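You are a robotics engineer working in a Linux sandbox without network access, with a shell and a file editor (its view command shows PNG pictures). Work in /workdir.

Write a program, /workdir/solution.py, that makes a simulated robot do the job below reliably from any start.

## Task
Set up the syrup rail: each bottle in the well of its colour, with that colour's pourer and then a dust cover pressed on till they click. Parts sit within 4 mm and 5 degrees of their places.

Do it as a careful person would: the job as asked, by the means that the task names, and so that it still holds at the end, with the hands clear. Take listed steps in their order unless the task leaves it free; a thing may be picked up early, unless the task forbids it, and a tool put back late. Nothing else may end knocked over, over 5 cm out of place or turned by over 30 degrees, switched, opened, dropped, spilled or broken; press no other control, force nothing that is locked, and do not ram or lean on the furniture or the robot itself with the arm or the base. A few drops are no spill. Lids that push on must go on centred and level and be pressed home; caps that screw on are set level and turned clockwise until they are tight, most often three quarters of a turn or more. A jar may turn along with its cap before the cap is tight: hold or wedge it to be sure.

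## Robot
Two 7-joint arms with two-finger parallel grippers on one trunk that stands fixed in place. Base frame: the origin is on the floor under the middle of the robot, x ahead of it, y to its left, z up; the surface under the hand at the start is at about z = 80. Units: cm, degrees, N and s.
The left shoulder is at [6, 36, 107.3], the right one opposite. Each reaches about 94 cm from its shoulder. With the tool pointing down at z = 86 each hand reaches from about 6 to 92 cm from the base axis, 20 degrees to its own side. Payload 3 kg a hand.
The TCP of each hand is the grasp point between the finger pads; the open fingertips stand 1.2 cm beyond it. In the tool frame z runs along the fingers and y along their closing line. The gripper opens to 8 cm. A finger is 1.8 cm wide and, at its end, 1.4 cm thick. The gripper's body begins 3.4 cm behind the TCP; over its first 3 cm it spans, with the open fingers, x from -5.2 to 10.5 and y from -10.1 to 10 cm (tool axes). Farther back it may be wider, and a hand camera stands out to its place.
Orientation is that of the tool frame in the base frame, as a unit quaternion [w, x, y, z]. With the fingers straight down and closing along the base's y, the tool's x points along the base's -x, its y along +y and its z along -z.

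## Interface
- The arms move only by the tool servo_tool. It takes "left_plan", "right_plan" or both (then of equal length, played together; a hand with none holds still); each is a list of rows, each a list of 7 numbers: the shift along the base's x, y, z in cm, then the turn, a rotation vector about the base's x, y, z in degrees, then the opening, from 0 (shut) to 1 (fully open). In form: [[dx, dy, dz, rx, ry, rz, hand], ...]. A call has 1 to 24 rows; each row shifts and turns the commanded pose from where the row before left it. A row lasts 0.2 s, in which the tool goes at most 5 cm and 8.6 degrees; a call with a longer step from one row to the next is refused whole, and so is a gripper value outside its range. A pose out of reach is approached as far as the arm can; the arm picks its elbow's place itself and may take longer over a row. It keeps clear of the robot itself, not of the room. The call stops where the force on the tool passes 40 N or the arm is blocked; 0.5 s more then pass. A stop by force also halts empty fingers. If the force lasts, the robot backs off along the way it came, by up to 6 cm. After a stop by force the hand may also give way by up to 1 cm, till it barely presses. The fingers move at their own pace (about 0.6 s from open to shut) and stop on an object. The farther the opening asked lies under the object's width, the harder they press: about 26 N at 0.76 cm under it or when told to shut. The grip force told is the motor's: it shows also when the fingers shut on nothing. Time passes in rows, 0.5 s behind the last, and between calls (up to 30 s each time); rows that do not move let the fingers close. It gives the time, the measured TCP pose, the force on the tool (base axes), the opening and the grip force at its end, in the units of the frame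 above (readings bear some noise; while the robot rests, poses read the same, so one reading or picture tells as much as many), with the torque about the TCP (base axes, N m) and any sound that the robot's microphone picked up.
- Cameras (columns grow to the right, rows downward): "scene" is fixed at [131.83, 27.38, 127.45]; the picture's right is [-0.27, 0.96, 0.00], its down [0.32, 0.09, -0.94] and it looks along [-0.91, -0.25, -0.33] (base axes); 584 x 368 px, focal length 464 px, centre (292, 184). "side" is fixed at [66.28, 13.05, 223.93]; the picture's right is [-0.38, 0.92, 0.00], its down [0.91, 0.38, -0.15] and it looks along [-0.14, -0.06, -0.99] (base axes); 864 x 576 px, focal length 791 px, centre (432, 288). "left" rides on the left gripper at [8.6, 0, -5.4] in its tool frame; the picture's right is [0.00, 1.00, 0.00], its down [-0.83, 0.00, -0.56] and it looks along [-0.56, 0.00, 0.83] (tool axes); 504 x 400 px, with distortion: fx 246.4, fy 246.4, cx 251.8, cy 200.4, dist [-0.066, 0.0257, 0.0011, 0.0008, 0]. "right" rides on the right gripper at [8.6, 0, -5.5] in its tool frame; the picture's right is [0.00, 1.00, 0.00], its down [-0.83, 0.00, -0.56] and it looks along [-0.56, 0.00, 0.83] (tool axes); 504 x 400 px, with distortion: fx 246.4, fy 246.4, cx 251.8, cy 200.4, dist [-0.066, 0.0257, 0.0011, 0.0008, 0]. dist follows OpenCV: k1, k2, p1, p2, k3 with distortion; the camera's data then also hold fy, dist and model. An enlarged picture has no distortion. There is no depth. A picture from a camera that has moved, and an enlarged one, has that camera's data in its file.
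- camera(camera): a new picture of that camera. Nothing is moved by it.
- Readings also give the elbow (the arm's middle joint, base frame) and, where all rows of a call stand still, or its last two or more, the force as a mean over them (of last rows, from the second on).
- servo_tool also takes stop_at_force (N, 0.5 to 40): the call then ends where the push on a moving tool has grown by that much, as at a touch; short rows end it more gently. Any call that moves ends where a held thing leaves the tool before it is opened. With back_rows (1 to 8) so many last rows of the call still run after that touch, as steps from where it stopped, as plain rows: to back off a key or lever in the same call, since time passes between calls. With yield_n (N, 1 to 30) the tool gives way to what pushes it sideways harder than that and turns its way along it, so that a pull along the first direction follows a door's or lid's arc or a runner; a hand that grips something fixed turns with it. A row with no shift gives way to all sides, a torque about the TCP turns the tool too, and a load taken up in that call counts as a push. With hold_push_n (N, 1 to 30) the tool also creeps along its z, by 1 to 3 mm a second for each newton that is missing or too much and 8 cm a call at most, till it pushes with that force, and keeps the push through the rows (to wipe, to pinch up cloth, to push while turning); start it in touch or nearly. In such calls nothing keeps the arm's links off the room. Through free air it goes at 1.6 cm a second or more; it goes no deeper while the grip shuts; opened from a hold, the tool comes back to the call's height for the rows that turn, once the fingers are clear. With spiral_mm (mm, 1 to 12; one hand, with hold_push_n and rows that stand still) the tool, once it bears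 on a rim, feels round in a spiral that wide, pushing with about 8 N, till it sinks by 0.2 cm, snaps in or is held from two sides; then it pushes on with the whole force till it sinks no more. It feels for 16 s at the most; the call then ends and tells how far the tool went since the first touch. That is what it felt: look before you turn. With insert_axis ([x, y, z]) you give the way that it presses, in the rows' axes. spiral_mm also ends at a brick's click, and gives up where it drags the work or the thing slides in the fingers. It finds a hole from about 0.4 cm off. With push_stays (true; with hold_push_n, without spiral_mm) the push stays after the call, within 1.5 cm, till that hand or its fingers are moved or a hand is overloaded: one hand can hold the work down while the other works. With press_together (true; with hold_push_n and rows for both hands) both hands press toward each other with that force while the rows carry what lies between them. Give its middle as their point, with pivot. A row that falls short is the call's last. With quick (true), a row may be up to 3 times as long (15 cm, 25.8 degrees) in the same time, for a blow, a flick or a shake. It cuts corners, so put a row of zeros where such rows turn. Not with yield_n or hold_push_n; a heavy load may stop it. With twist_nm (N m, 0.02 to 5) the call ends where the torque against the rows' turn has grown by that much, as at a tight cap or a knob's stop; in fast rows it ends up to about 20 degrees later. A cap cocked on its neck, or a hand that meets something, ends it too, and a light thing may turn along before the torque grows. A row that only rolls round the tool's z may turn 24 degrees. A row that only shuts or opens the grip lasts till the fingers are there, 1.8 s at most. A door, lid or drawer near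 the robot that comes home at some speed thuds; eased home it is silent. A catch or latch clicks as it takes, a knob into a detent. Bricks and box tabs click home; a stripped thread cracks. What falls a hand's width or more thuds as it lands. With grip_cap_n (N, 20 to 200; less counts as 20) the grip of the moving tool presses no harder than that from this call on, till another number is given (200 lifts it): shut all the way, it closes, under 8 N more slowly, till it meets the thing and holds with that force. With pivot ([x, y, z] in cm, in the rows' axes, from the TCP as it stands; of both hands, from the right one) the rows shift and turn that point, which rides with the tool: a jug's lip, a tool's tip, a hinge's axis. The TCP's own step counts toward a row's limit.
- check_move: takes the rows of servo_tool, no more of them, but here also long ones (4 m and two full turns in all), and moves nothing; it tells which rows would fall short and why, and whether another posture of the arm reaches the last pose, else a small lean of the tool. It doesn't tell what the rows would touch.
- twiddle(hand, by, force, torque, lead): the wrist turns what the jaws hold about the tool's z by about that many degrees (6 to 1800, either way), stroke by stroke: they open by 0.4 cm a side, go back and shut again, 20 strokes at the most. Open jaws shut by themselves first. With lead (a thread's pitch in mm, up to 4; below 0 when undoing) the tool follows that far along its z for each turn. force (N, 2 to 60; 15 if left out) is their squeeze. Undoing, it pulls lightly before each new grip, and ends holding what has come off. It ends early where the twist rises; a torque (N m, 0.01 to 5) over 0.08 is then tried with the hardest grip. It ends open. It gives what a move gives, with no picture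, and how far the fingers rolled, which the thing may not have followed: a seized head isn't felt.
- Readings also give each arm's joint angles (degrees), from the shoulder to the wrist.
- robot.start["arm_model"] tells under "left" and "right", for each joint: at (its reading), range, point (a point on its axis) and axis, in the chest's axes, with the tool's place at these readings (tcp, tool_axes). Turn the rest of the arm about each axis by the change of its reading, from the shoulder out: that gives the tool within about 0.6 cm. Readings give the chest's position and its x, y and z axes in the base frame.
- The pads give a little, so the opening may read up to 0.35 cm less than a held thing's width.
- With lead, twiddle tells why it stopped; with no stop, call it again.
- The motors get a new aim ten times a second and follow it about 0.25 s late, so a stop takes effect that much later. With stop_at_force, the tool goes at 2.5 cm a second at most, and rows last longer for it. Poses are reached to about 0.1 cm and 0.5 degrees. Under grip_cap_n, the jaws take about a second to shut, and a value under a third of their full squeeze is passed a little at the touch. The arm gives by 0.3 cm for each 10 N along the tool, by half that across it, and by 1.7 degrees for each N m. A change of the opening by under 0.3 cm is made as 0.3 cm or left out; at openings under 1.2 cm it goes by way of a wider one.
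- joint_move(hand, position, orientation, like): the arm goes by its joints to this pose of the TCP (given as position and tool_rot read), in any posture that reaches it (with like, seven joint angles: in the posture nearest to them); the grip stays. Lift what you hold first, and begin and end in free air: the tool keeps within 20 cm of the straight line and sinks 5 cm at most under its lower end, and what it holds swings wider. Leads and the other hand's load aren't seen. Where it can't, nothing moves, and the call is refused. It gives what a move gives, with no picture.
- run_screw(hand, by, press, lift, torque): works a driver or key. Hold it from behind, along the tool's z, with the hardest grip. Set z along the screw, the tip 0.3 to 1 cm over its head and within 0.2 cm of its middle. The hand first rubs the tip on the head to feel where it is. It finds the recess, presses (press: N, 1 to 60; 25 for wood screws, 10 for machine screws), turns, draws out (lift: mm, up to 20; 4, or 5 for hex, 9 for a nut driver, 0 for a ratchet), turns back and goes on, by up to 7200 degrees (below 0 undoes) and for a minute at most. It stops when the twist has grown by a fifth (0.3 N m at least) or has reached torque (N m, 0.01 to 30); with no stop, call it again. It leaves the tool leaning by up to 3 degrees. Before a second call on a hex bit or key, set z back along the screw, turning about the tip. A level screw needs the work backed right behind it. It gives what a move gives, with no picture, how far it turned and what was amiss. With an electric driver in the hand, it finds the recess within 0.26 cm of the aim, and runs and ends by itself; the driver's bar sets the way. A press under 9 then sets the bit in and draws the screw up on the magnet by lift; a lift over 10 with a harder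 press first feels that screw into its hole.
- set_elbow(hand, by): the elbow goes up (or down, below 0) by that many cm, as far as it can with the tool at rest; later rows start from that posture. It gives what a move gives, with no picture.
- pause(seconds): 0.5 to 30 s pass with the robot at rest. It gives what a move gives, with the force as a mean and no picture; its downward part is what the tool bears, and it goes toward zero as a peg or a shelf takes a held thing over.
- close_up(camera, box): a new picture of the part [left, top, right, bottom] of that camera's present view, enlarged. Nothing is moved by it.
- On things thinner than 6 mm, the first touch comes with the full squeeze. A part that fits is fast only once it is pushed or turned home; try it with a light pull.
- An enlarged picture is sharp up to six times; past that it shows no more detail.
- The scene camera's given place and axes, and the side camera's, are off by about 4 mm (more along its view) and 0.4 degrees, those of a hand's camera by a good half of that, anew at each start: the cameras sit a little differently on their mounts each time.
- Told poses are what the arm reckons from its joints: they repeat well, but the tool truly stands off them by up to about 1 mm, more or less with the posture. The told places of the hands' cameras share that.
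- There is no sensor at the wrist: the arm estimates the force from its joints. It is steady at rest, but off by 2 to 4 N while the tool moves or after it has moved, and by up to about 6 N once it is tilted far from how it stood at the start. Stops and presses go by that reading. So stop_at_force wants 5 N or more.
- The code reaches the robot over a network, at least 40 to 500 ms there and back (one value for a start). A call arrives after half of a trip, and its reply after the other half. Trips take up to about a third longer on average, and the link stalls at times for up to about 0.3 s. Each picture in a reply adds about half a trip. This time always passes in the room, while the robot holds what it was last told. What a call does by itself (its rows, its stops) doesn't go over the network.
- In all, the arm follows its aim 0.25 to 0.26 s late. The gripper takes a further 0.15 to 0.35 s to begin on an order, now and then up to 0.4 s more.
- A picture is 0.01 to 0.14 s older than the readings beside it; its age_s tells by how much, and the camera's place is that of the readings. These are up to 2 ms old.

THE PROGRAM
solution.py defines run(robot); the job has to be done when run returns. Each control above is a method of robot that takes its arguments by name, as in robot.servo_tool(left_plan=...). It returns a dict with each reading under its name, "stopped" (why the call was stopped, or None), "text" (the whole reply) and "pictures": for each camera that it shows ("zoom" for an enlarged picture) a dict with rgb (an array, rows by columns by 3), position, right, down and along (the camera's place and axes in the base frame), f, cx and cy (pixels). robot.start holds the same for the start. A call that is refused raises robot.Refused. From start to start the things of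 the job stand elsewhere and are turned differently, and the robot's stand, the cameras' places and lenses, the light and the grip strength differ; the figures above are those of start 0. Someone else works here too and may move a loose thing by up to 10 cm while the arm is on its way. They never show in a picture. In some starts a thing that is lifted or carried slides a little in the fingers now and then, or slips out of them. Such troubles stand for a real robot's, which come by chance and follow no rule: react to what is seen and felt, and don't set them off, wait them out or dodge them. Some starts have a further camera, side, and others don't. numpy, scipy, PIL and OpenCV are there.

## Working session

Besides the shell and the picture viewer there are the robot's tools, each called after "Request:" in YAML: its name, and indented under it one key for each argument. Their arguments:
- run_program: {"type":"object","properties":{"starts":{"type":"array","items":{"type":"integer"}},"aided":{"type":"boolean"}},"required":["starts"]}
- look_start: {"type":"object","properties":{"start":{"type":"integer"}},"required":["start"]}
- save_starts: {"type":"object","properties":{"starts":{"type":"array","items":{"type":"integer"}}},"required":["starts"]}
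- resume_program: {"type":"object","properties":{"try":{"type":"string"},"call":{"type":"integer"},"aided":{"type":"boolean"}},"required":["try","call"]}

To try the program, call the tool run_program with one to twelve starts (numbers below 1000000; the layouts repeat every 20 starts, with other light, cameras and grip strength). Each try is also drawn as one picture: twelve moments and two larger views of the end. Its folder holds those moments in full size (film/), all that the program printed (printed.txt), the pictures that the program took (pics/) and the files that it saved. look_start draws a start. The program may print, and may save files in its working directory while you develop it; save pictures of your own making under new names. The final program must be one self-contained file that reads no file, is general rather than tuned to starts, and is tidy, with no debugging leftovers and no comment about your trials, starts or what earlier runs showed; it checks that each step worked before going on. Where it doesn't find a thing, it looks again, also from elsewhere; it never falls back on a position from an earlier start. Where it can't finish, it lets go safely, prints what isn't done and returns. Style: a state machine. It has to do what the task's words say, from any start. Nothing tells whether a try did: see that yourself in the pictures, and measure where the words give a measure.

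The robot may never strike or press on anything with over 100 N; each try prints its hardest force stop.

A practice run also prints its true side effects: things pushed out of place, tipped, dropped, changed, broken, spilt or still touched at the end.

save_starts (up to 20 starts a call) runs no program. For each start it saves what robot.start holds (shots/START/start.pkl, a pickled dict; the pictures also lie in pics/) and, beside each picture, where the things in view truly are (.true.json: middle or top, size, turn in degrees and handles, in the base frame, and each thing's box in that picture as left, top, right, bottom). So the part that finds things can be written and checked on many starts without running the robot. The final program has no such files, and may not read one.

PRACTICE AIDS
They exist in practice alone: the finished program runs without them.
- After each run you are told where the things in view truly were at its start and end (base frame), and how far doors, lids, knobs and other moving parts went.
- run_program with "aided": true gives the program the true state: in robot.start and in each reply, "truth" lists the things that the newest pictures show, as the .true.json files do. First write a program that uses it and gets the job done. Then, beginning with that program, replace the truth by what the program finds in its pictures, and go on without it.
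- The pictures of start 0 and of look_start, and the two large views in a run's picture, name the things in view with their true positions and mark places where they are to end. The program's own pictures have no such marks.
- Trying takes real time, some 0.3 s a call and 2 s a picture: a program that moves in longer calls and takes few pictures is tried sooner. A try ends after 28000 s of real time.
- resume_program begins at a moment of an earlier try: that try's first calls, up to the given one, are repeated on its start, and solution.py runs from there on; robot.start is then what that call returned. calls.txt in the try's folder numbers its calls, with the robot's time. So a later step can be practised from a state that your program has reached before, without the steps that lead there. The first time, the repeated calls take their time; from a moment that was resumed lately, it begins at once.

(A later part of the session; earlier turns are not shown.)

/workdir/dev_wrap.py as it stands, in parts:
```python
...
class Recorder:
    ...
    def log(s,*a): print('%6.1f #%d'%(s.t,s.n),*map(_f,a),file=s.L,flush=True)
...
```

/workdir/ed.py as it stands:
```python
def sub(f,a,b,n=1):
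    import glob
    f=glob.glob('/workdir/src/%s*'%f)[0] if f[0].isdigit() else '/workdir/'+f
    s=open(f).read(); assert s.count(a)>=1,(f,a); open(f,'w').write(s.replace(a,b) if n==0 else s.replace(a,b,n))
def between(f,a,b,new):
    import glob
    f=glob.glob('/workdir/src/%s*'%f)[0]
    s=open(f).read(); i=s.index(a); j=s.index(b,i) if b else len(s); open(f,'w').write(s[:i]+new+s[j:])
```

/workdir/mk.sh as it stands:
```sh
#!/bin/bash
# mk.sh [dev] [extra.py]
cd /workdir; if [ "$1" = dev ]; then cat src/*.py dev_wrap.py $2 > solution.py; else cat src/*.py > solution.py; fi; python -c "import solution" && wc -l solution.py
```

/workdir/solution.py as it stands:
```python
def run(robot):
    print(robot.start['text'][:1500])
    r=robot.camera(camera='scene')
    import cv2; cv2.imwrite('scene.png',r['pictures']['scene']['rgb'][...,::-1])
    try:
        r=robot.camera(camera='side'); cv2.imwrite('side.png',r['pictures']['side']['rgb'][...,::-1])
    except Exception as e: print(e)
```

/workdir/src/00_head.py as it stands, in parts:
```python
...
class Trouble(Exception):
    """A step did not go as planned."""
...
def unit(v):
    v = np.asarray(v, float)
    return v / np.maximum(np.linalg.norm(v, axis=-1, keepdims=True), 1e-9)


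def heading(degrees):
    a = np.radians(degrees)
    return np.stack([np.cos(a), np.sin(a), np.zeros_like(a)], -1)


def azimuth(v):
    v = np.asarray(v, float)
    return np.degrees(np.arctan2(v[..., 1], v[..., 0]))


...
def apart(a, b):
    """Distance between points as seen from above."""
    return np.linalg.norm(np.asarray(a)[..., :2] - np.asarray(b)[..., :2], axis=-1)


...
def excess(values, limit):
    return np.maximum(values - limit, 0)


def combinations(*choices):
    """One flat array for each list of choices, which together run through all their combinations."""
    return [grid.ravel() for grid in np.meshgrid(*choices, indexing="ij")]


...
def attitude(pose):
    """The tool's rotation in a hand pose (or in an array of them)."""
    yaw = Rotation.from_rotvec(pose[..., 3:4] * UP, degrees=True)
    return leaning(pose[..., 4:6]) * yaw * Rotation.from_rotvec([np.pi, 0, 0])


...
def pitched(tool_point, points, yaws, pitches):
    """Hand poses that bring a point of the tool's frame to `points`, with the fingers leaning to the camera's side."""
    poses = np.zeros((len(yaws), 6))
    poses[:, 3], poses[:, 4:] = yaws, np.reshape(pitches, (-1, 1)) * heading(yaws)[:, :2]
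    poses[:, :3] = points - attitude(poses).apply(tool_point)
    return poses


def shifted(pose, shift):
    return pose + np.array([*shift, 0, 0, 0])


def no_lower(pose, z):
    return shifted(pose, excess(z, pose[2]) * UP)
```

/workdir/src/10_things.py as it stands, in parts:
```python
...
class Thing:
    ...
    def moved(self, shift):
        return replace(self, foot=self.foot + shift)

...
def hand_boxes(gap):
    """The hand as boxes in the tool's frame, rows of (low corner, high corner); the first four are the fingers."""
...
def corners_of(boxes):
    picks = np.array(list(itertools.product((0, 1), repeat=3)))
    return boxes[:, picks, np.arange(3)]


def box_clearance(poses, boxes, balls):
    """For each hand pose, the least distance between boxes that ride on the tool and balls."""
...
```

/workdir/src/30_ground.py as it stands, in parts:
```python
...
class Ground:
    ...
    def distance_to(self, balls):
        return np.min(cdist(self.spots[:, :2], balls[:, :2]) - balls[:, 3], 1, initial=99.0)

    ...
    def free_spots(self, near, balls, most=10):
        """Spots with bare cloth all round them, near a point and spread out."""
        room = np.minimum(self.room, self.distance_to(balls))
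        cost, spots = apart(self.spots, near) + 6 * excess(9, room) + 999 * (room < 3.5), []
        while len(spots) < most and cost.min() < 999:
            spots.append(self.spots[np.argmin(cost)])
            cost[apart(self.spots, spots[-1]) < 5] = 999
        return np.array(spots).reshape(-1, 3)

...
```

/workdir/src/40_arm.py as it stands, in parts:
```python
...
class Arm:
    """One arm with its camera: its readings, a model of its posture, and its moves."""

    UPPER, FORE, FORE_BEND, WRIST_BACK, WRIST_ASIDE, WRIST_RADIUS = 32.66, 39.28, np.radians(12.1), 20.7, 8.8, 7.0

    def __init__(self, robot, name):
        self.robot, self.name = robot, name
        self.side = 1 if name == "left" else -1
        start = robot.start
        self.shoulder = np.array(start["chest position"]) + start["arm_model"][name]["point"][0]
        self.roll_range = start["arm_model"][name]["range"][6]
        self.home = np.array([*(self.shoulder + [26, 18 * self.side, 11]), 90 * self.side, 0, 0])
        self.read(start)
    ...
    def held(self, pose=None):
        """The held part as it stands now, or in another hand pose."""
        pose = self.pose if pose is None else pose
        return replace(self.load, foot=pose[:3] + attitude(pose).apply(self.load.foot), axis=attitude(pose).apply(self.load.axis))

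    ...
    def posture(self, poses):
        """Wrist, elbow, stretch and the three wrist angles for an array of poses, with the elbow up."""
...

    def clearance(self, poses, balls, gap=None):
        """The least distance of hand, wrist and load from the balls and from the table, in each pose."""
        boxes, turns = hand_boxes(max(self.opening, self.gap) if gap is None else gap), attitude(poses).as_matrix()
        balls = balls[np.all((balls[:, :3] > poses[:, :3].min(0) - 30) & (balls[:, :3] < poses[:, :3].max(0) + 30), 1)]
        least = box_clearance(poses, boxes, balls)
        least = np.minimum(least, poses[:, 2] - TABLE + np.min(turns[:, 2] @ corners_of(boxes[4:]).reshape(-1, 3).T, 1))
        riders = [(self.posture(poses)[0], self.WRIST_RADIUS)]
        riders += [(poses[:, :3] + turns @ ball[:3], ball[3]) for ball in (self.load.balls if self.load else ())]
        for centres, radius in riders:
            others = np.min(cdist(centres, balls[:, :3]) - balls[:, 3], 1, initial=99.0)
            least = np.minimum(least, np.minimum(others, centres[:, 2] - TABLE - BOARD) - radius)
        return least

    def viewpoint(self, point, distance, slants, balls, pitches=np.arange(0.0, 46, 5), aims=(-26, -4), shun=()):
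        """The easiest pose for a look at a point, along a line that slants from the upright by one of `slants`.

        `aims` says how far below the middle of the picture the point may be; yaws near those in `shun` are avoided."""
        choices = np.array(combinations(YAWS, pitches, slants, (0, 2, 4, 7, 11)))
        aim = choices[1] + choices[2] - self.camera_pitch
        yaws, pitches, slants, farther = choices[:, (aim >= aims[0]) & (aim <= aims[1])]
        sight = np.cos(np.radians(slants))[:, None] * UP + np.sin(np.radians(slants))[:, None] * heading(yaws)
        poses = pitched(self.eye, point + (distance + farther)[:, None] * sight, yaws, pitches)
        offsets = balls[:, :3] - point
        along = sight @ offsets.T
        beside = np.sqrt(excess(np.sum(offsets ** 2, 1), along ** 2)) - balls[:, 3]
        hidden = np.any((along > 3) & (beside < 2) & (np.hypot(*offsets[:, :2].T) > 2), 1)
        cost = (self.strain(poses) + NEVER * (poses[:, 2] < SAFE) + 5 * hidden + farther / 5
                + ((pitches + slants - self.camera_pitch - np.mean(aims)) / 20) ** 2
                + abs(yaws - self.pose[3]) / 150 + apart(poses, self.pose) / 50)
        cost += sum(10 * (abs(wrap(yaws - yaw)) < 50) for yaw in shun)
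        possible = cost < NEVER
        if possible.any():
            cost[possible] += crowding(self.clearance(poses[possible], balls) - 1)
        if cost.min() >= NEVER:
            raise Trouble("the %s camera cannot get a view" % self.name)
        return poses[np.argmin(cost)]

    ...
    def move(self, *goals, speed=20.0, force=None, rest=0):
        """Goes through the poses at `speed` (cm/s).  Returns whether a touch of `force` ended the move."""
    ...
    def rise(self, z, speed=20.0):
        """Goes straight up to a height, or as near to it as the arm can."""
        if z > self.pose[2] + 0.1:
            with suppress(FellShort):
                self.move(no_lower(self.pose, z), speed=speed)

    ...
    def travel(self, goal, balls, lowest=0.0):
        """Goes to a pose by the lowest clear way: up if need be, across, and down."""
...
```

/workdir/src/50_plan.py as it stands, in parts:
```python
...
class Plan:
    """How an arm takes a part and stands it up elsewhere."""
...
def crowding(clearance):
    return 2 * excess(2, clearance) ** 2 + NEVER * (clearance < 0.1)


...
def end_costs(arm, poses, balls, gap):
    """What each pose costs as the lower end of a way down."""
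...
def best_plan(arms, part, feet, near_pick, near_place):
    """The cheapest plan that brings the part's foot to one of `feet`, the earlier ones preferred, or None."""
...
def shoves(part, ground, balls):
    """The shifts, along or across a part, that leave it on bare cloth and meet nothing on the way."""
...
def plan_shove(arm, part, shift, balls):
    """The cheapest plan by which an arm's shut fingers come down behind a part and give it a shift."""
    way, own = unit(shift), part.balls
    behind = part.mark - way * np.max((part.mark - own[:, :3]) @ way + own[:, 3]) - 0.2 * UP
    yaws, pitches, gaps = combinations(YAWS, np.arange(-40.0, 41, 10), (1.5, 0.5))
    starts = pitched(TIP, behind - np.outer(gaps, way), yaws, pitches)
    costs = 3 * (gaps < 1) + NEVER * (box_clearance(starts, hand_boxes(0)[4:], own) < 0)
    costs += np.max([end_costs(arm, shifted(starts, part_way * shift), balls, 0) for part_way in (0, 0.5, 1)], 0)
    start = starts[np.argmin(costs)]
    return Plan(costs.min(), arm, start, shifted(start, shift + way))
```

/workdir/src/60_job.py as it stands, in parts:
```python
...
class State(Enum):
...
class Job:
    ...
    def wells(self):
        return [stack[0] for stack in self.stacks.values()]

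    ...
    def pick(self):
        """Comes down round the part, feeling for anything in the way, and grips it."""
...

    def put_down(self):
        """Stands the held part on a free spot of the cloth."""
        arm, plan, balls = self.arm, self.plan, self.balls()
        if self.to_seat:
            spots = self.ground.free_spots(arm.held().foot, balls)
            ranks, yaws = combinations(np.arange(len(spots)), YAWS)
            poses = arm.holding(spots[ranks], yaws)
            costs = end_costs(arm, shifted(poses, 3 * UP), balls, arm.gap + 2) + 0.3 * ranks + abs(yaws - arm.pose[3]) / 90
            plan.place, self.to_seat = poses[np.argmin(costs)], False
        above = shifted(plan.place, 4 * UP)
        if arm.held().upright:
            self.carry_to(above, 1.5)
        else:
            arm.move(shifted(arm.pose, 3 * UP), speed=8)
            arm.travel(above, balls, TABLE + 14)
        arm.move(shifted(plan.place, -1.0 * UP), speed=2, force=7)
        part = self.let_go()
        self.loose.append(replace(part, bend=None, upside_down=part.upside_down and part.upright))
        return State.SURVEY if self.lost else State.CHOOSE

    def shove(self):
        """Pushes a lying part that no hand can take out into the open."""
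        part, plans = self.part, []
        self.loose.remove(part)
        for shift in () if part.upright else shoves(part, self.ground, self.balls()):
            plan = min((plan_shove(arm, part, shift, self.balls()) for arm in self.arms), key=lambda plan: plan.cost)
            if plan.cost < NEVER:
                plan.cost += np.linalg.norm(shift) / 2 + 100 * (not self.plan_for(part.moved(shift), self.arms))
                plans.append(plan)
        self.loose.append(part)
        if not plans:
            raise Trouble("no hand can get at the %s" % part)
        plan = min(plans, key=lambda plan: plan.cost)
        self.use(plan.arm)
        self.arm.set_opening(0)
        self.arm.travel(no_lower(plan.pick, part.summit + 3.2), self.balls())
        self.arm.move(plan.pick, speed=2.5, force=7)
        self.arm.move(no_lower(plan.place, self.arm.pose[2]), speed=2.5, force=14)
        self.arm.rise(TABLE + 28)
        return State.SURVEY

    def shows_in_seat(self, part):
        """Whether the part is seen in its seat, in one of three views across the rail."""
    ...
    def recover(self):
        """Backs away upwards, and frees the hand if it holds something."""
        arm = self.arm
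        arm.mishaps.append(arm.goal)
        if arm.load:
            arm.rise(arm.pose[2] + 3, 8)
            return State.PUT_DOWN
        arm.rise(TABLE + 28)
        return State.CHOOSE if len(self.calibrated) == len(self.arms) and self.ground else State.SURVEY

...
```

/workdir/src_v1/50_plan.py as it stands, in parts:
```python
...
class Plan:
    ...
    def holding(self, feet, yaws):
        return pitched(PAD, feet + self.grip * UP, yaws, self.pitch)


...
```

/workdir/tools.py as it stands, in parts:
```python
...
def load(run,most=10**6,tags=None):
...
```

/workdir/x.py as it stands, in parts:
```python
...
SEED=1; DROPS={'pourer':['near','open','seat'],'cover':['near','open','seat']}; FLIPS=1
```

View /tmp/a.png

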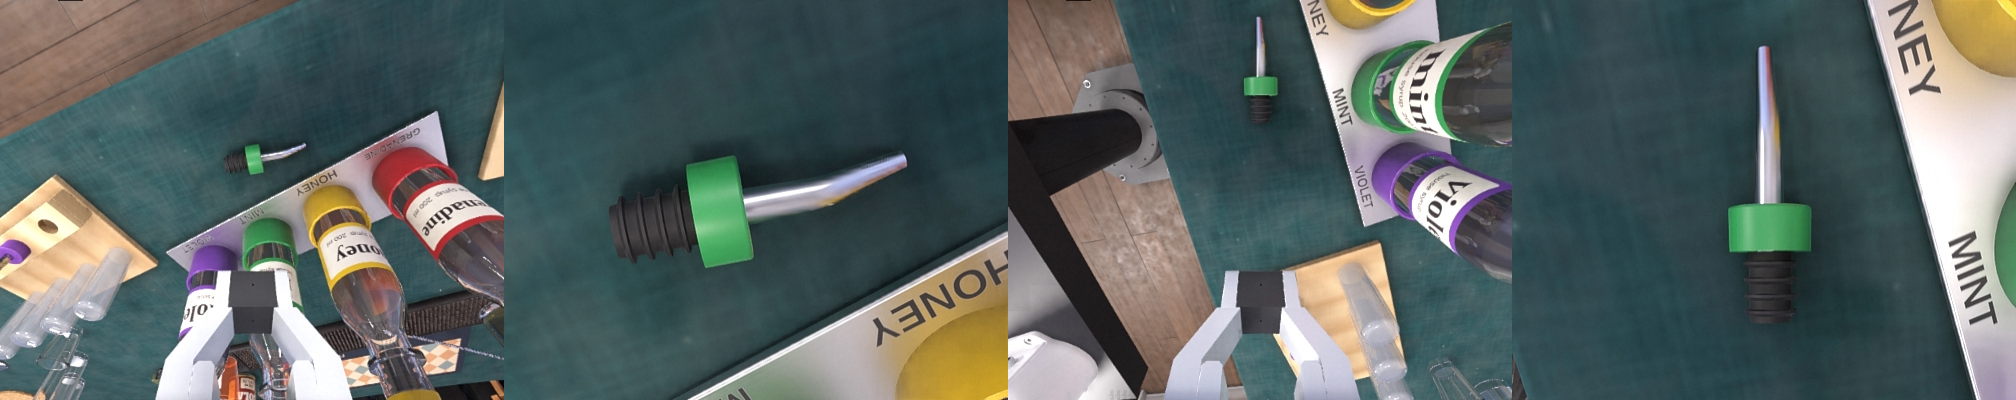

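```bash
cd /workdir && cp -r src src_v3 && cat > /tmp/e.py <<'E'
from ed import *
sub('40','''    UPPER, FORE, FORE_BEND, WRIST_BACK, WRIST_ASIDE, WRIST_RADIUS = 32.66, 39.28, np.radians(12.1), 20.7, 8.8, 7.0
''','''    UPPER, FORE, FORE_BEND, WRIST_BACK, WRIST_ASIDE = 32.66, 39.28, np.radians(12.1), 20.7, 8.8
    FOREARM = ((0, 0, 7.0), (0, 7.5, 5.2), (9, 6.5, 5.0), (19, 2, 6.5))  # balls: back from the wrist, inward, radius
''')
between('40','    def clearance(','    def viewpoint(','''    def clearance(self, poses, balls, gap=None):
        """The least distance of hand, forearm and load from the balls and from the table, in each pose.

        With a `gap`, the hand counts as empty and open that wide."""
        boxes, turns = hand_boxes(gap if gap is not None else max(self.opening, self.gap)), attitude(poses).as_matrix()
        balls = balls[np.all((balls[:, :3] > poses[:, :3].min(0) - 45) & (balls[:, :3] < poses[:, :3].max(0) + 45), 1)]
        least = box_clearance(poses, boxes, balls)
        least = np.minimum(least, poses[:, 2] - TABLE + np.min(turns[:, 2] @ corners_of(boxes[4:]).reshape(-1, 3).T, 1))
        wrist, elbow = self.posture(poses)[:2]
        backward = unit(elbow - wrist)
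        inward = self.side * unit(np.cross(backward, turns[:, :, 2]))
        riders = [(wrist + back * backward + aside * inward, radius) for back, aside, radius in self.FOREARM]
        if self.load and gap is None:
            riders += [(poses[:, :3] + turns @ ball[:3], ball[3]) for ball in self.load.balls]
        for centres, radius in riders:
            others = np.min(cdist(centres, balls[:, :3]) - balls[:, 3], 1, initial=99.0)
            least = np.minimum(least, np.minimum(others, centres[:, 2] - TABLE - BOARD) - radius)
        return least

''')
sub('30','''        """Spots with bare cloth all round them, near a point and spread out."""
        room = np.minimum(self.room, self.distance_to(balls))
        cost, spots = apart(self.spots, near) + 6 * excess(9, room) + 999 * (room < 3.5), []
''','''        """Spots with bare cloth all round them, near a point but not far out, and well apart."""
        room, spots = np.minimum(self.room, self.distance_to(balls)), []
        cost = apart(self.spots, near) + 1.5 * excess(self.spots[:, 0], 56) + 6 * excess(9, room) + 999 * (room < 3.5)
''')
between('50','    yaws, pitches, gaps =',None,'''    yaws, pitches, gaps = combinations(YAWS, np.arange(-40.0, 41, 10), (1.2, 1.8, 2.6))
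    starts = pitched(TIP, behind - np.outer(gaps, way), yaws, pitches)
    costs = (pitches / 30) ** 2 + np.max([crowding(box_clearance(shifted(starts, z * UP), hand_boxes(0), own) + 0.1) for z in (0, 2)], 0)
    costs += np.max([end_costs(arm, shifted(starts, part_way * shift), balls, 0) for part_way in (0, 0.5, 1)], 0)
    start = starts[np.argmin(costs)]
    return Plan(costs.min(), arm, start, shifted(start, shift + way))
''')
between('60','        arm, plan, balls = self.arm, self.plan, self.balls()\n','        above = shifted(plan.place, 4','''        arm, plan = self.arm, self.plan
''')
sub('60','arm.travel(above, balls, TABLE + 14)','arm.travel(above, self.balls(), TABLE + 14)')
sub('60','"""Stands the held part on a free spot of the cloth."""','"""Sets the held part down on a free spot of the cloth."""')
sub('60','''    def put_down(self):''','''    def free_place(self):
        """The easiest hand pose that sets the held part down on a free spot, standing or lying as was planned."""
        arm, place, balls = self.arm, self.plan.place, self.balls()
        spots = self.ground.free_spots(arm.held().foot, balls)
        ranks, yaws = combinations(np.arange(len(spots)), YAWS)
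        if arm.held(place).upright:
            poses = arm.holding(spots[ranks], yaws)
        else:
            poses = pitched(PAD, spots[ranks] + arm.load.kind.radius * UP, yaws, place[4:] @ heading(place[3])[:2])
        return poses[np.argmin(end_costs(arm, poses, balls, arm.gap + 2) + 0.3 * ranks + abs(yaws - arm.pose[3]) / 90)]

    def put_down(self):''')
sub('60','''            arm.rise(arm.pose[2] + 3, 8)
''','''            arm.rise(arm.pose[2] + 3, 8)
            self.plan.place, self.to_seat = self.free_place(), False
''')
sub('60','''        self.arm.move(plan.pick, speed=2.5, force=7)
        self.arm.move(no_lower(plan.place, self.arm.pose[2]), speed=2.5, force=14)
''','''        self.arm.move(plan.pick, speed=2.5, force=7)
        if self.arm.pose[2] > plan.pick[2] + 0.9:
            raise Trouble("the fingers do not get behind the %s" % part)
        level = self.arm.pose[2] + 0.3
        self.arm.move(no_lower(self.arm.pose, level), no_lower(plan.place, level), speed=2.5, force=12)
''')
E
PYTHONPATH=. python /tmp/e.py && sed -n '/def plan_shove/,$p' src/50_plan.py && (python t8.py 0 10 > /tmp/o1 & python t8.py 10 20 > /tmp/o2; wait; cat /tmp/o1 /tmp/o2)
```

```text
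def plan_shove(arm, part, shift, balls):
    """The cheapest plan by which an arm's shut fingers come down behind a part and give it a shift."""
    way, own = unit(shift), part.balls
    behind = part.mark - way * np.max((part.mark - own[:, :3]) @ way + own[:, 3]) - 0.2 * UP
    yaws, pitches, gaps = combinations(YAWS, np.arange(-40.0, 41, 10), (1.2, 1.8, 2.6))
    starts = pitched(TIP, behind - np.outer(gaps, way), yaws, pitches)
    costs = (pitches / 30) ** 2 + np.max([crowding(box_clearance(shifted(starts, z * UP), hand_boxes(0), own) + 0.1) for z in (0, 2)], 0)
    costs += np.max([end_costs(arm, shifted(starts, part_way * shift), balls, 0) for part_way in (0, 0.5, 1)], 0)
    start = starts[np.argmin(costs)]
    return Plan(costs.min(), arm, start, shifted(start, shift + way))
0  l0:0 l0:0 l0:0 l0:0 r15:8(s40/65 t21 b39 c0.9/4.4) l0:1 r0:0 r0:0 l0:3(s67/54 t0 b58 c2.2/4.0) r10:1 r0:0 r0:0 1s
1  l5:1 l0:0 l0:0 l0:0 l15:7(s67/43 t5 b42 c0.8/4.3) l0:1 r0:1 r0:0 l0:2(s66/50 t0 b57 c2.2/3.7) r10:2 r5:0 r0:0 1s
2  l0:0 l0:0 l0:0 l0:0 l20:6(s65/43 t19 b37 c0.5/4.2) l0:2 r5:0 r0:0 r20:3(s52/62 t27 b46 c2.2/1.7) r10:2 r0:0 r0:0 1s
3  l0:0 l0:0 l0:0 l0:0 l15:7(s66/52 t3 b40 c0.8/4.1) l0:1 r0:1 r5:0 l9:1(s63/55 t0 b40 c1.7/2.0) r15:2 r0:0 r0:0 1s
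4  l10:2 l5:1 l0:0 l0:0 l10:7(s67/55 t1 b47 c1.0/4.2) l0:2 r15:3 r0:1 l15:4(s63/53 t2 b34 c0.9/1.6) l20:4 r15:3 r0:1 1s
5  l9:1 l0:0 l0:0 l0:0 r15:7(s39/63 t33 b25 c0.9/4.2) l14:2 r5:1 r0:0 r25:3(s50/62 t40 b39 c2.0/1.7) r10:3 r10:1 r5:0 1s
6  l10:1 l0:0 l0:0 l0:0 l25:8(s66/48 t25 b36 c0.4/4.1) l0:2 r0:1 r0:0 l14:6(s66/53 t2 b40 c1.0/2.2) r15:2 r0:1 r0:0 1s
7  l0:0 l0:0 l0:0 l0:0 l15:7(s66/42 t1 b40 c1.0/4.3) l0:1 r0:1 r5:0 l15:3(s63/48 t1 b35 c1.3/2.0) r10:2 r0:0 r0:0 1s
8  l0:0 l0:0 l0:0 l0:0 r15:7(s41/63 t17 b42 c0.9/4.5) l0:2 r0:0 r0:0 l14:4(s63/50 t2 b35 c0.8/2.4) r10:1 r0:0 r0:0 1s
9  l0:0 l0:0 l0:0 l0:0 r25:10(s47/63 t5 b61 c0.3/5.0) l10:2 r0:1 r0:0 r25:4(s50/63 t37 b43 c2.3/1.7) r15:2 r0:0 r0:0 1s
10  l0:0 l0:0 l0:0 l0:0 r20:7(s37/61 t45 b26 c0.8/4.6) l5:3 r0:1 r0:0 r10:5(s48/65 t16 b37 c1.8/2.3) r10:1 r0:0 r0:0 1s
11  l5:0 l0:0 l0:0 l0:0 l9:6(s64/51 t1 b43 c1.0/4.2) l0:1 r10:3 r0:0 l5:4(s68/53 t5 b60 c1.8/2.6) r20:3 r10:2 r0:0 1s
12  l0:0 l0:0 l0:0 l0:0 r25:11(s49/65 t7 b62 c0.3/4.9) l10:2 r0:1 r0:0 l15:1(s63/53 t2 b35 c1.8/2.5) r15:2 r0:0 r0:0 1s
13  l5:1 l0:0 l0:0 l0:0 l19:10(s68/54 t2 b37 c0.4/4.1) l9:2 r15:3 r0:0 l20:3(s64/57 t3 b30 c1.6/2.2) r25:4 r15:2 r0:0 1s
14  l9:1 l0:0 l0:0 l0:0 r15:7(s40/64 t21 b39 c1.0/4.3) l0:2 r0:0 r5:0 l0:4(s67/54 t0 b60 c2.2/3.6) r10:2 r5:0 r0:0 1s
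15  l15:3 l5:1 l0:0 l0:0 l10:6(s66/52 t1 b46 c1.1/4.3) l0:1 r20:4 r10:3 l0:2(s66/56 t0 b56 c2.2/3.7) l20:3 r20:4 r14:3 1s
16  l5:0 l0:0 l0:0 l0:0 r10:6(s37/63 t22 b26 c1.0/4.2) r10:2 r0:1 r0:0 r20:2(s52/61 t28 b45 c2.3/1.7) r15:2 r0:0 r0:0 1s
17  l0:0 l0:0 l0:0 l0:0 l15:7(s67/54 t1 b41 c0.8/4.2) l0:1 r15:3 r0:0 l15:2(s63/56 t3 b35 c1.8/2.1) r25:4 r15:1 r0:0 1s
18  l0:0 l0:0 l0:0 l0:0 r10:5(s37/62 t21 b21 c1.0/4.2) r5:2 r5:0 r0:0 r15:2(s49/61 t25 b35 c2.1/1.7) r0:1 r0:0 r0:0 1s
19  l15:2 l0:0 l0:0 l0:0 l19:7(s64/46 t2 b31 c0.8/4.3) l0:1 r10:3 r5:2 l15:2(s63/48 t2 b34 c1.5/2.1) r20:3 r15:2 r10:2 1s
```

```bash
cd /workdir && cat /tmp/x.py 2>/dev/null | head -30; cat > /tmp/x2.py <<'E'
class G_:
    def room_at(s,p): return p[0]-40
def extra(J,t,B,spots,s):
    best=None
    for shift in shoves(t,G_(),B):
        plan=min((plan_shove(a,t,shift,B) for a in J.arms),key=lambda p:p.cost)
        if plan.cost<NEVER:
            best=best or 'some'
            if best_plan(J.arms,t.moved(shift),spots,B,B): print('shove ok pitch %d'%np.hypot(*plan.pick[4:]),end='; '); return True
    print('\nFAIL',best,s,t.foot.round(0),azimuth(t.axis).round(0),'rail x %.0f'%J.wells[0].foot[0]); return False
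E
(python t22.py pourer 50 /tmp/x2.py > /tmp/o1 & python t22.py cover 50 /tmp/x2.py > /tmp/o2; wait; cat /tmp/o1 /tmp/o2)
```

```text
def extra(J,t,B,spots,s):
    class G:
        def room_at(self,p): return min(p[0]-40,82-p[0],(cdist([p[:2]],B[:,:2])-B[:,3]).min()-1)
    t0=time.time(); o=[]
    for sh in shoves(t,G(),B):
        p=min((plan_shove(a,t,sh,B) for a in J.arms),key=lambda p:p.cost)
        if p.cost<NEVER:
            q=best_plan(J.arms,t.moved(sh),spots,B,B); o.append((round(p.cost),q and round(q.cost),np.round(sh[:2]).astype(int).tolist()))
    ok=any(x[1] is not None for x in o)
    if not ok: print('  no',s,np.round(t.mark[:2]),'az %d'%azimuth(t.axis),len(list(shoves(t,G(),B))),o[:3],'%.0fs'%(time.time()-t0))
    return ok
shove ok pitch 30; 
FAIL some 9 [70. -2. 81.] 141.0 rail x 63

FAIL None 3 [73.  2. 81.] 162.0 rail x 68
shove ok pitch 20; shove ok pitch 9; shove ok pitch 20; shove ok pitch 10; 
FAIL some 6 [ 67. -15.  81.] 23.0 rail x 66

FAIL None 0 [67.  3. 81.] -72.0 rail x 63
shove ok pitch 40; 
FAIL None 3 [72.  3. 81.] -7.0 rail x 68
shove ok pitch 0; shove ok pitch 20; shove ok pitch 10; shove ok pitch 20; shove ok pitch 30; shove ok pitch 40; shove ok pitch 10; shove ok pitch 30; shove ok pitch 20; shove ok pitch 0; shove ok pitch 9; shove ok pitch 20; 
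FAIL None 7 [56. 11. 81.] -117.0 rail x 59

FAIL some 0 [ 60. -18.  81.] 107.0 rail x 63
pourer 0.86
shove ok pitch 30; shove ok pitch 10; 
FAIL some 2 [71.  7. 82.] 86.0 rail x 60
shove ok pitch 30; 
FAIL some 6 [57.  7. 82.] -65.0 rail x 66

FAIL None 8 [66.  9. 82.] -55.0 rail x 62
shove ok pitch 10; shove ok pitch 20; 
FAIL None 9 [65.  2. 82.] 23.0 rail x 63
shove ok pitch 40; 
FAIL some 6 [57. -5. 82.] -92.0 rail x 66
shove ok pitch 20; shove ok pitch 29; shove ok pitch 29; 
FAIL some 5 [57. -6. 82.] 72.0 rail x 61
shove ok pitch 0; 
FAIL some 6 [ 75. -12.  82.] 142.0 rail x 66

FAIL some 6 [ 60. -21.  82.] 49.0 rail x 66
shove ok pitch 0; shove ok pitch 30; shove ok pitch 9; shove ok pitch 10; 
FAIL some 6 [70. -4. 82.] -80.0 rail x 66

FAIL None 1 [57. -2. 82.] 82.0 rail x 59

FAIL some 5 [53.  2. 82.] 56.0 rail x 61
cover 0.78
```

```bash
cd /workdir && cat > t24.py <<'E'
import glob,pickle,numpy as np,sys
for d in sorted(glob.glob('runs/%s_*'%sys.argv[1])):
    try: f=open(d+'/data.pkl','rb')
    except Exception: continue
    last={}; out=[]; n=0
    while True:
        try: x=pickle.load(f)
        except Exception: break
        n+=1
        T=x.get('truth') or []
        for t in T:
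            if 'cover' in t['name']: continue
            c=np.array(t['centre']); k=t['name']
            if k in last:
                dd=c-last[k]
                if np.hypot(*dd[:2])>.4 and abs(dd[2])<1.6 and c[2]<91 and (x.get('load') is None) and not ('bottle' in k and abs(c[2]-89.5)<.06 and np.hypot(*dd[:2])>11): out.append('#%s %s %s %s'%(x.get('n'),x['tag'],k,dd.round(1).tolist()))
            last[k]=c
        C=[np.array(t['centre']) for t in T if 'cover' in t['name'] and t['centre'][2]<86 and x.get('load') is None]
        S=last.setdefault('_c',[])
        for c in C:
            if not any(np.linalg.norm(c-s)<.4 for s in S):
                S.append(c)
                if len(S)>4: out.append('#%s %s cover new %s'%(x.get('n'),x['tag'],c.tolist()))
    print(d[5:],n,out[:5])
E
python t24.py '01[24568]'; python t24.py 009
```

```text
012_start21 80 ['#41 x honey syrup bottle [-0.1, -16.6, -0.9]', '#74 gripped highball glass [-10.1, -46.0, -1.4]', '#110 x pourer board [-1.2, 0.4, 0.0]', '#110 x cover new [59.9, -22.5, 84.9]', '#110 x cover new [60.9, -28.4, 84.9]']
012_start22 70 ['#109 x pourer board [-1.7, -0.3, 0.0]', '#109 x cover new [62.9, -21.5, 84.9]', '#109 x cover new [60.5, -26.7, 84.9]', '#109 x cover new [58.5, -32.0, 84.9]', '#109 x cover new [55.6, -37.5, 84.9]']
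012_start23 78 ['#40 x honey syrup bottle [-0.2, -24.2, -0.9]', '#82 x syrup rail [-0.3, 2.8, 0.0]', '#82 x grenadine syrup bottle [0.2, 2.5, 0.0]', '#82 x violet syrup bottle [-0.9, 3.0, 0.0]', '#123 x purple pourer [-1.7, -0.7, 0.0]']
012_start25 86 ['#17 held highball glass [10.1, 46.0, 1.4]', '#41 x honey syrup bottle [-2.2, -17.3, -0.9]', '#60 gripped highball glass [-10.1, -46.0, -1.4]', '#124 x highball glass [10.1, 46.0, 1.4]', '#124 x cover new [55.4, -3.3, 81.7]']
012_start26 67 ['#40 x honey syrup bottle [-1.0, -20.1, -0.9]', '#109 x pourer board [-1.4, 2.9, 0.0]', '#109 x cover new [64.5, -20.6, 84.9]', '#109 x cover new [61.0, -26.0, 84.9]', '#109 x cover new [57.7, -26.8, 82.6]']
012_start27 90 ['#40 x honey syrup bottle [-2.0, -17.7, -0.9]', '#123 x cover new [48.7, 4.4, 81.7]', '#138 x purple pourer [-3.1, -0.3, 0.0]', '#138 x cover new [48.6, 6.3, 81.7]', '#138 x cover new [50.7, 2.0, 81.7]']
014_start0 18 ['#22 CALIBRATE highball glass [10.1, 46.0, 1.4]']
014_start11 18 ['#22 CALIBRATE highball glass [10.1, 46.0, 1.4]']
014_start13 18 ['#22 CALIBRATE highball glass [10.1, 46.0, 1.4]']
014_start15 18 ['#24 CALIBRATE highball glass [10.1, 46.0, 1.4]']
014_start17 18 ['#23 CALIBRATE highball glass [10.1, 46.0, 1.4]']
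014_start4 18 ['#19 SURVEY highball glass [10.1, 46.0, 1.4]']
015_start0 354 ['#22 CALIBRATE highball glass [10.1, 46.0, 1.4]', '#140 LOCATE highball glass [-10.1, -46.0, -1.4]', '#243 SURVEY highball glass [10.1, 46.0, 1.4]', '#248 SURVEY highball glass [-10.1, -46.0, -1.4]', '#267 SURVEY highball glass [10.1, 46.0, 1.4]']
015_start11 482 ['#22 CALIBRATE highball glass [10.1, 46.0, 1.4]', '#115 LOCATE bitters bottle [5.1, -5.2, 0.0]', '#143 LOCATE highball glass [-10.1, -46.0, -1.4]', '#212 SURVEY highball glass [10.1, 46.0, 1.4]', '#238 LOCATE highball glass [-10.1, -46.0, -1.4]']
015_start13 498 ['#22 CALIBRATE highball glass [10.1, 46.0, 1.4]', '#138 LOCATE highball glass [-10.1, -46.0, -1.4]', '#228 SURVEY highball glass [10.1, 46.0, 1.4]', '#242 LOCATE highball glass [-10.1, -46.0, -1.4]', '#253 SURVEY highball glass [10.1, 46.0, 1.4]']
015_start15 512 ['#24 CALIBRATE highball glass [10.1, 46.0, 1.4]', '#66 LOCATE violet syrup bottle [0.4, -13.3, -0.9]', '#238 LOCATE highball glass [-10.1, -46.0, -1.4]', '#255 SURVEY highball glass [10.1, 46.0, 1.4]', '#276 SURVEY highball glass [-10.1, -46.0, -1.4]']
015_start17 494 ['#22 CALIBRATE highball glass [10.1, 46.0, 1.4]', '#143 LOCATE highball glass [-10.1, -46.0, -1.4]', '#174 SURVEY highball glass [10.1, 46.0, 1.4]', '#181 SURVEY highball glass [-10.1, -46.0, -1.4]', '#216 SURVEY highball glass [10.1, 46.0, 1.4]']
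015_start4 507 ['#19 SURVEY highball glass [10.1, 46.0, 1.4]', '#65 LOCATE violet syrup bottle [0.7, -13.4, -0.9]', '#170 LOCATE highball glass [-10.1, -46.0, -1.4]', '#191 SURVEY highball glass [10.1, 46.0, 1.4]', '#212 SURVEY highball glass [-10.1, -46.0, -1.4]']
016_start0 110 ['#22 CALIBRATE highball glass [10.1, 46.0, 1.4]', '#133 LOCATE highball glass [-10.1, -46.0, -1.4]', '#180 LOCATE highball glass [-10.1, -46.0, -1.4]']
016_start11 188 ['#22 CALIBRATE highball glass [10.1, 46.0, 1.4]', '#139 PICK highball glass [-10.1, -46.0, -1.4]', '#181 LOCATE highball glass [-10.1, -46.0, -1.4]', '#212 PICK highball glass [-10.1, -46.0, -1.4]', '#277 TRACE cover new [56.9, -23.0, 84.1]']
016_start15 134 ['#24 CALIBRATE highball glass [10.1, 46.0, 1.4]', '#137 LOCATE highball glass [-10.1, -46.0, -1.4]', '#181 LOCATE highball glass [-10.1, -46.0, -1.4]', '#250 LOCATE highball glass [-10.1, -46.0, -1.4]', '#265 TRACE purple pourer [5.8, 19.4, -1.3]']
016_start17 110 ['#22 CALIBRATE highball glass [10.1, 46.0, 1.4]', '#134 LOCATE highball glass [-10.1, -46.0, -1.4]', '#177 LOCATE highball glass [-10.1, -46.0, -1.4]', '#200 LOCATE highball glass [-10.1, -46.0, -1.4]', '#276 LOCATE highball glass [-10.1, -46.0, -1.4]']
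016_start4 203 ['#19 SURVEY highball glass [10.1, 46.0, 1.4]', '#134 LOCATE highball glass [-10.1, -46.0, -1.4]', '#177 LOCATE highball glass [-10.1, -46.0, -1.4]', '#200 LOCATE highball glass [-10.1, -46.0, -1.4]', '#227 LOCATE highball glass [-10.1, -46.0, -1.4]']
018_start10 110 ['#22 CALIBRATE highball glass [10.1, 46.0, 1.4]', '#131 LOCATE highball glass [-10.1, -46.0, -1.4]', '#181 LOCATE highball glass [-10.1, -46.0, -1.4]', '#204 LOCATE highball glass [-10.1, -46.0, -1.4]', '#306 LOCATE highball glass [-10.1, -46.0, -1.4]']
018_start12 123 ['#23 CALIBRATE highball glass [10.1, 46.0, 1.4]', '#136 LOCATE highball glass [-10.1, -46.0, -1.4]']
018_start13 110 ['#22 CALIBRATE highball glass [10.1, 46.0, 1.4]', '#134 LOCATE highball glass [-10.1, -46.0, -1.4]', '#179 LOCATE highball glass [-10.1, -46.0, -1.4]', '#202 LOCATE highball glass [-10.1, -46.0, -1.4]', '#280 LOCATE highball glass [-10.1, -46.0, -1.4]']
018_start14 110 ['#21 CALIBRATE highball glass [10.1, 46.0, 1.4]', '#132 LOCATE highball glass [-10.1, -46.0, -1.4]', '#180 LOCATE highball glass [-10.1, -46.0, -1.4]', '#300 LOCATE highball glass [-10.1, -46.0, -1.4]']
018_start16 110 ['#22 CALIBRATE highball glass [10.1, 46.0, 1.4]', '#133 LOCATE highball glass [-10.1, -46.0, -1.4]']
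018_start3 110 ['#22 CALIBRATE highball glass [10.1, 46.0, 1.4]', '#131 LOCATE highball glass [-10.1, -46.0, -1.4]', '#178 LOCATE highball glass [-10.1, -46.0, -1.4]']
018_start7 123 ['#19 SURVEY highball glass [10.1, 46.0, 1.4]', '#133 LOCATE highball glass [-10.1, -46.0, -1.4]', '#180 LOCATE highball glass [-10.1, -46.0, -1.4]', '#203 LOCATE highball glass [-10.1, -46.0, -1.4]', '#229 LOCATE highball glass [-10.1, -46.0, -1.4]']
018_start8 128 ['#21 CALIBRATE highball glass [10.1, 46.0, 1.4]', '#131 LOCATE highball glass [-10.1, -46.0, -1.4]', '#178 LOCATE highball glass [-10.1, -46.0, -1.4]', '#241 SURVEY cover new [57.5, -24.4, 82.6]', '#284 LOCATE cover new [59.8, -25.4, 82.6]']
009_start10 53 ['#None pourer gripped highball glass [-10.1, -46.0, -1.4]', '#None cover purple pourer [-0.9, -6.5, 0.0]', '#None cover gripped purple pourer [-5.3, -12.6, 0.0]']
009_start14 70 ['#None pourer gripped highball glass [-10.1, -46.0, -1.4]']
009_start15 45 ['#None bottle held grenadine syrup bottle [0.0, -1.6, 0.0]', '#None bottle held grenadine syrup bottle [0.3, -0.6, 0.0]', '#None cover cover new [57.3, 8.8, 81.7]', '#None cover gripped highball glass [-10.1, -46.0, -1.4]', '#None collar highball glass [10.1, 46.0, 1.4]']
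009_start16 63 ['#None pourer highball glass [-10.1, -46.0, -1.4]']
009_start18 70 ['#None pourer gripped highball glass [-10.1, -46.0, -1.4]']
009_start19 70 ['#None pourer gripped highball glass [-10.1, -46.0, -1.4]', '#None mouth highball glass [10.1, 46.0, 1.4]', '#None cover highball glass [-10.1, -46.0, -1.4]']
009_start8 70 []
009_start9 70 ['#None pourer gripped highball glass [-10.1, -46.0, -1.4]']
```

```bash
cd /workdir && sed -n 1,200p runs/015_start11/log.txt | grep -E "#(8|9|10|11)[0-9] " | cut -c1-170 | head -30; grep -E "^(9[0-9]|10[0-9]|11[0-5]);" runs/015_start11/joints.txt | cut -d';' -f1-4 | head -30; cat runs/015_start11/printed.txt | tail -5
```

```text
 154.1 #81      hold s0.56 [-0.09, 0.0, 0.0] gap 3.04 err[0.07, 0.01, 0.01] tilt0 mint
 154.1 #82      above green well@[65.86, 4.59, 81.25] s0.90 d [0.07, 0.07, 0.45] 
 165.3 #88      ! stopped in row 17 (left hand): the force on the tool changed   z 95.76 F -3.0 gap 3.04 
 168.4 #90 CHOOSE > LOCATE yellow yellow bottle@[52.24, 44.27, 80.0] s0.45 cpu0
 173.9 #96      above yellow bottle@[52.54, 44.12, 80.91] s0.72 d [-0.0, 0.04, 0.01] err[0.04, 0.02, 0.06] tilt0 honey
 173.9 #96 LOCATE > PICK yellow bottle@[52.54, 44.12, 80.9] s0.72 err[0.04, 0.02, 0.05] tilt0 honey left cost 0.0 pitch 0 yaws 140 140  cpu1
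 178.6 #98      hover s0.45 [0.02, -0.07, 0.0]
 183.6 #100 PICK > CARRY 2.96 z 95.85 cpu0
 190.3 #104      hold s0.62 [-0.02, 0.06, 0.0] gap 2.96 err[0.08, -0.07, 0.03] tilt0 honey
 190.3 #105      above yellow well@[65.52, 12.64, 81.26] s0.90 d [-0.13, 0.06, 0.46] 
 201.2 #111      ! stopped in row 17 (left hand): the force on the tool changed   z 95.76 F -2.8 gap 2.96 
 204.3 #113 CHOOSE > LOCATE red red bottle@[59.38, 33.38, 80.9] s0.49 cpu0
 208.8 #119      above red bottle@[59.39, 33.42, 81.03] s0.77 d [0.02, 0.0, 0.13] err[-0.01, 0.02, 0.18] tilt0 grenadine
 208.8 #119 LOCATE > PICK red bottle@[59.39, 33.42, 80.9] s0.77 err[-0.01, 0.02, 0.05] tilt0 grenadine left cost 0.0 pitch 0 yaws 140 140  cpu1
90;RELEASE;left;[65.85, 4.63, 101.76]
91;LOCATE;left;[54.3, 46.72, 107.64]
94;LOCATE;left;[47.82, 38.96, 108.28]
97;PICK;left;[52.57, 44.13, 100.77]
99;PICK;left;[52.55, 44.22, 95.73]
100;PICK;left;[52.56, 44.19, 95.85]
101;CARRY;left;[52.59, 44.17, 98.17]
102;CARRY;left;[71.2, 10.45, 100.27]
103;CARRY;left;[71.31, 10.61, 102.13]
106;INSERT;left;[71.28, 10.61, 103.1]
107;INSERT;left;[65.5, 12.63, 103.05]
108;INSERT;left;[65.54, 12.69, 102.16]
109;INSERT;left;[65.47, 12.61, 102.11]
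110;INSERT;left;[65.56, 12.62, 100.05]
111;INSERT;left;[65.6, 12.6, 95.76]
112;RELEASE;left;[65.6, 12.6, 95.76]
113;RELEASE;left;[65.54, 12.61, 101.83]
114;LOCATE;left;[56.91, 35.44, 108.59]
```

```bash
cd /workdir && sed -i "s/if 'cover' in t\['name'\]: continue/if 'cover' in t['name'] or 'highball' in t['name']: continue/; s/print(d\[5:\],n,out\[:5\])/out and print(d[5:],n,out[:4])/" t24.py && python t24.py '01[568]'; python - <<'E'
import pickle
for r in('015_start11','016_start11'):
    f=open('/workdir/runs/%s/data.pkl'%r,'rb'); o=[]
    while True:
        try: x=pickle.load(f)
        except Exception: break
        b=[t['centre'] for t in x['truth'] or [] if 'bitters' in t['name']]
        if b and (not o or o[-1][1]!=b): o.append((x['n'],b))
        elif b: o[-1]=(o[-1][0],b,x['n'])
    print(r,o)
E
```

```text
015_start11 482 ['#115 LOCATE bitters bottle [5.1, -5.2, 0.0]']
015_start13 498 ['#663 LOCATE bitters bottle [-3.7, -2.2, -0.2]', '#663 LOCATE bottle cap [-6.3, -3.8, -1.2]', '#670 SURVEY bitters bottle [1.6, -2.5, -0.5]']
015_start15 512 ['#66 LOCATE violet syrup bottle [0.4, -13.3, -0.9]']
015_start4 507 ['#65 LOCATE violet syrup bottle [0.7, -13.4, -0.9]']
016_start11 188 ['#277 TRACE cover new [56.9, -23.0, 84.1]', '#488 LOCATE cover new [51.5, -2.0, 84.0]']
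016_start15 134 ['#265 TRACE purple pourer [5.8, 19.4, -1.3]']
016_start4 203 ['#242 TRACE cover new [60.7, 19.4, 81.7]', '#402 LOCATE cover new [51.8, 10.2, 84.0]', '#479 LOCATE cover new [56.0, 1.0, 84.0]']
018_start8 128 ['#241 SURVEY cover new [57.5, -24.4, 82.6]', '#284 LOCATE cover new [59.8, -25.4, 82.6]', '#354 LOCATE cover new [72.3, -20.3, 84.0]']
015_start11 [(4, [[71.5, 46.4, 86.5]], 98), (115, [[76.6, 41.2, 86.5]], 1054)]
016_start11 [(4, [[71.5, 46.4, 86.5]], 517)]
```

```bash
cd /workdir && cat > inj3.py <<'E'
def dev_setup(r,job):
    G=globals(); rng=np.random.default_rng(int(abs(r.start['left_position'][0]*100+r.start['right_position'][1]*1000))+SEED)
    plan={}
    for kind,hows in MOVES.items():
        for c,h in zip(rng.choice(4,len(hows),replace=False),hows): plan[kind,COLOURS[c]]=h
    r.log('PLAN',str(plan))
    loc=job.locate
    def locate():
        key=job.part.kind.name,job.colour; how=plan.get(key)
        if how and how[0]=='before':
            del plan[key]; d=how[1]*heading(rng.uniform(0,360)); job.part.foot+=d; r.log('INJECTED drop',str(job.part),'before',d)
        nx=loc()
        if how and how[0]=='after' and nx is State.PICK:
            del plan[key]; d=how[1]*heading(rng.uniform(0,360)); job.part.foot+=d; job.plan.pick[:3]+=d; r.log('INJECTED drop',str(job.part),'after',d)
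        if how and how[0]=='rail' and nx is State.PICK:
            del plan[key]; d=how[1]*heading(rng.uniform(0,360)); r.log('INJECTED drop',str(job.part),'rail',d); job.plan.place[:3]+=d
            for t in sum(job.stacks.values(),[]): t.foot=t.foot+d
        return nx
    job.locate=locate
E
(echo "SEED=1; MOVES={'bottle':[('before',7),('after',4),('rail',4)],'pourer':[('before',5),('after',1.4),('after',6)],'cover':[('before',3),('after',2),('after',6),('rail',3)]}"; cat inj3.py) > x.py && ./mk.sh dev x.py
```

```text
1528 solution.py
```

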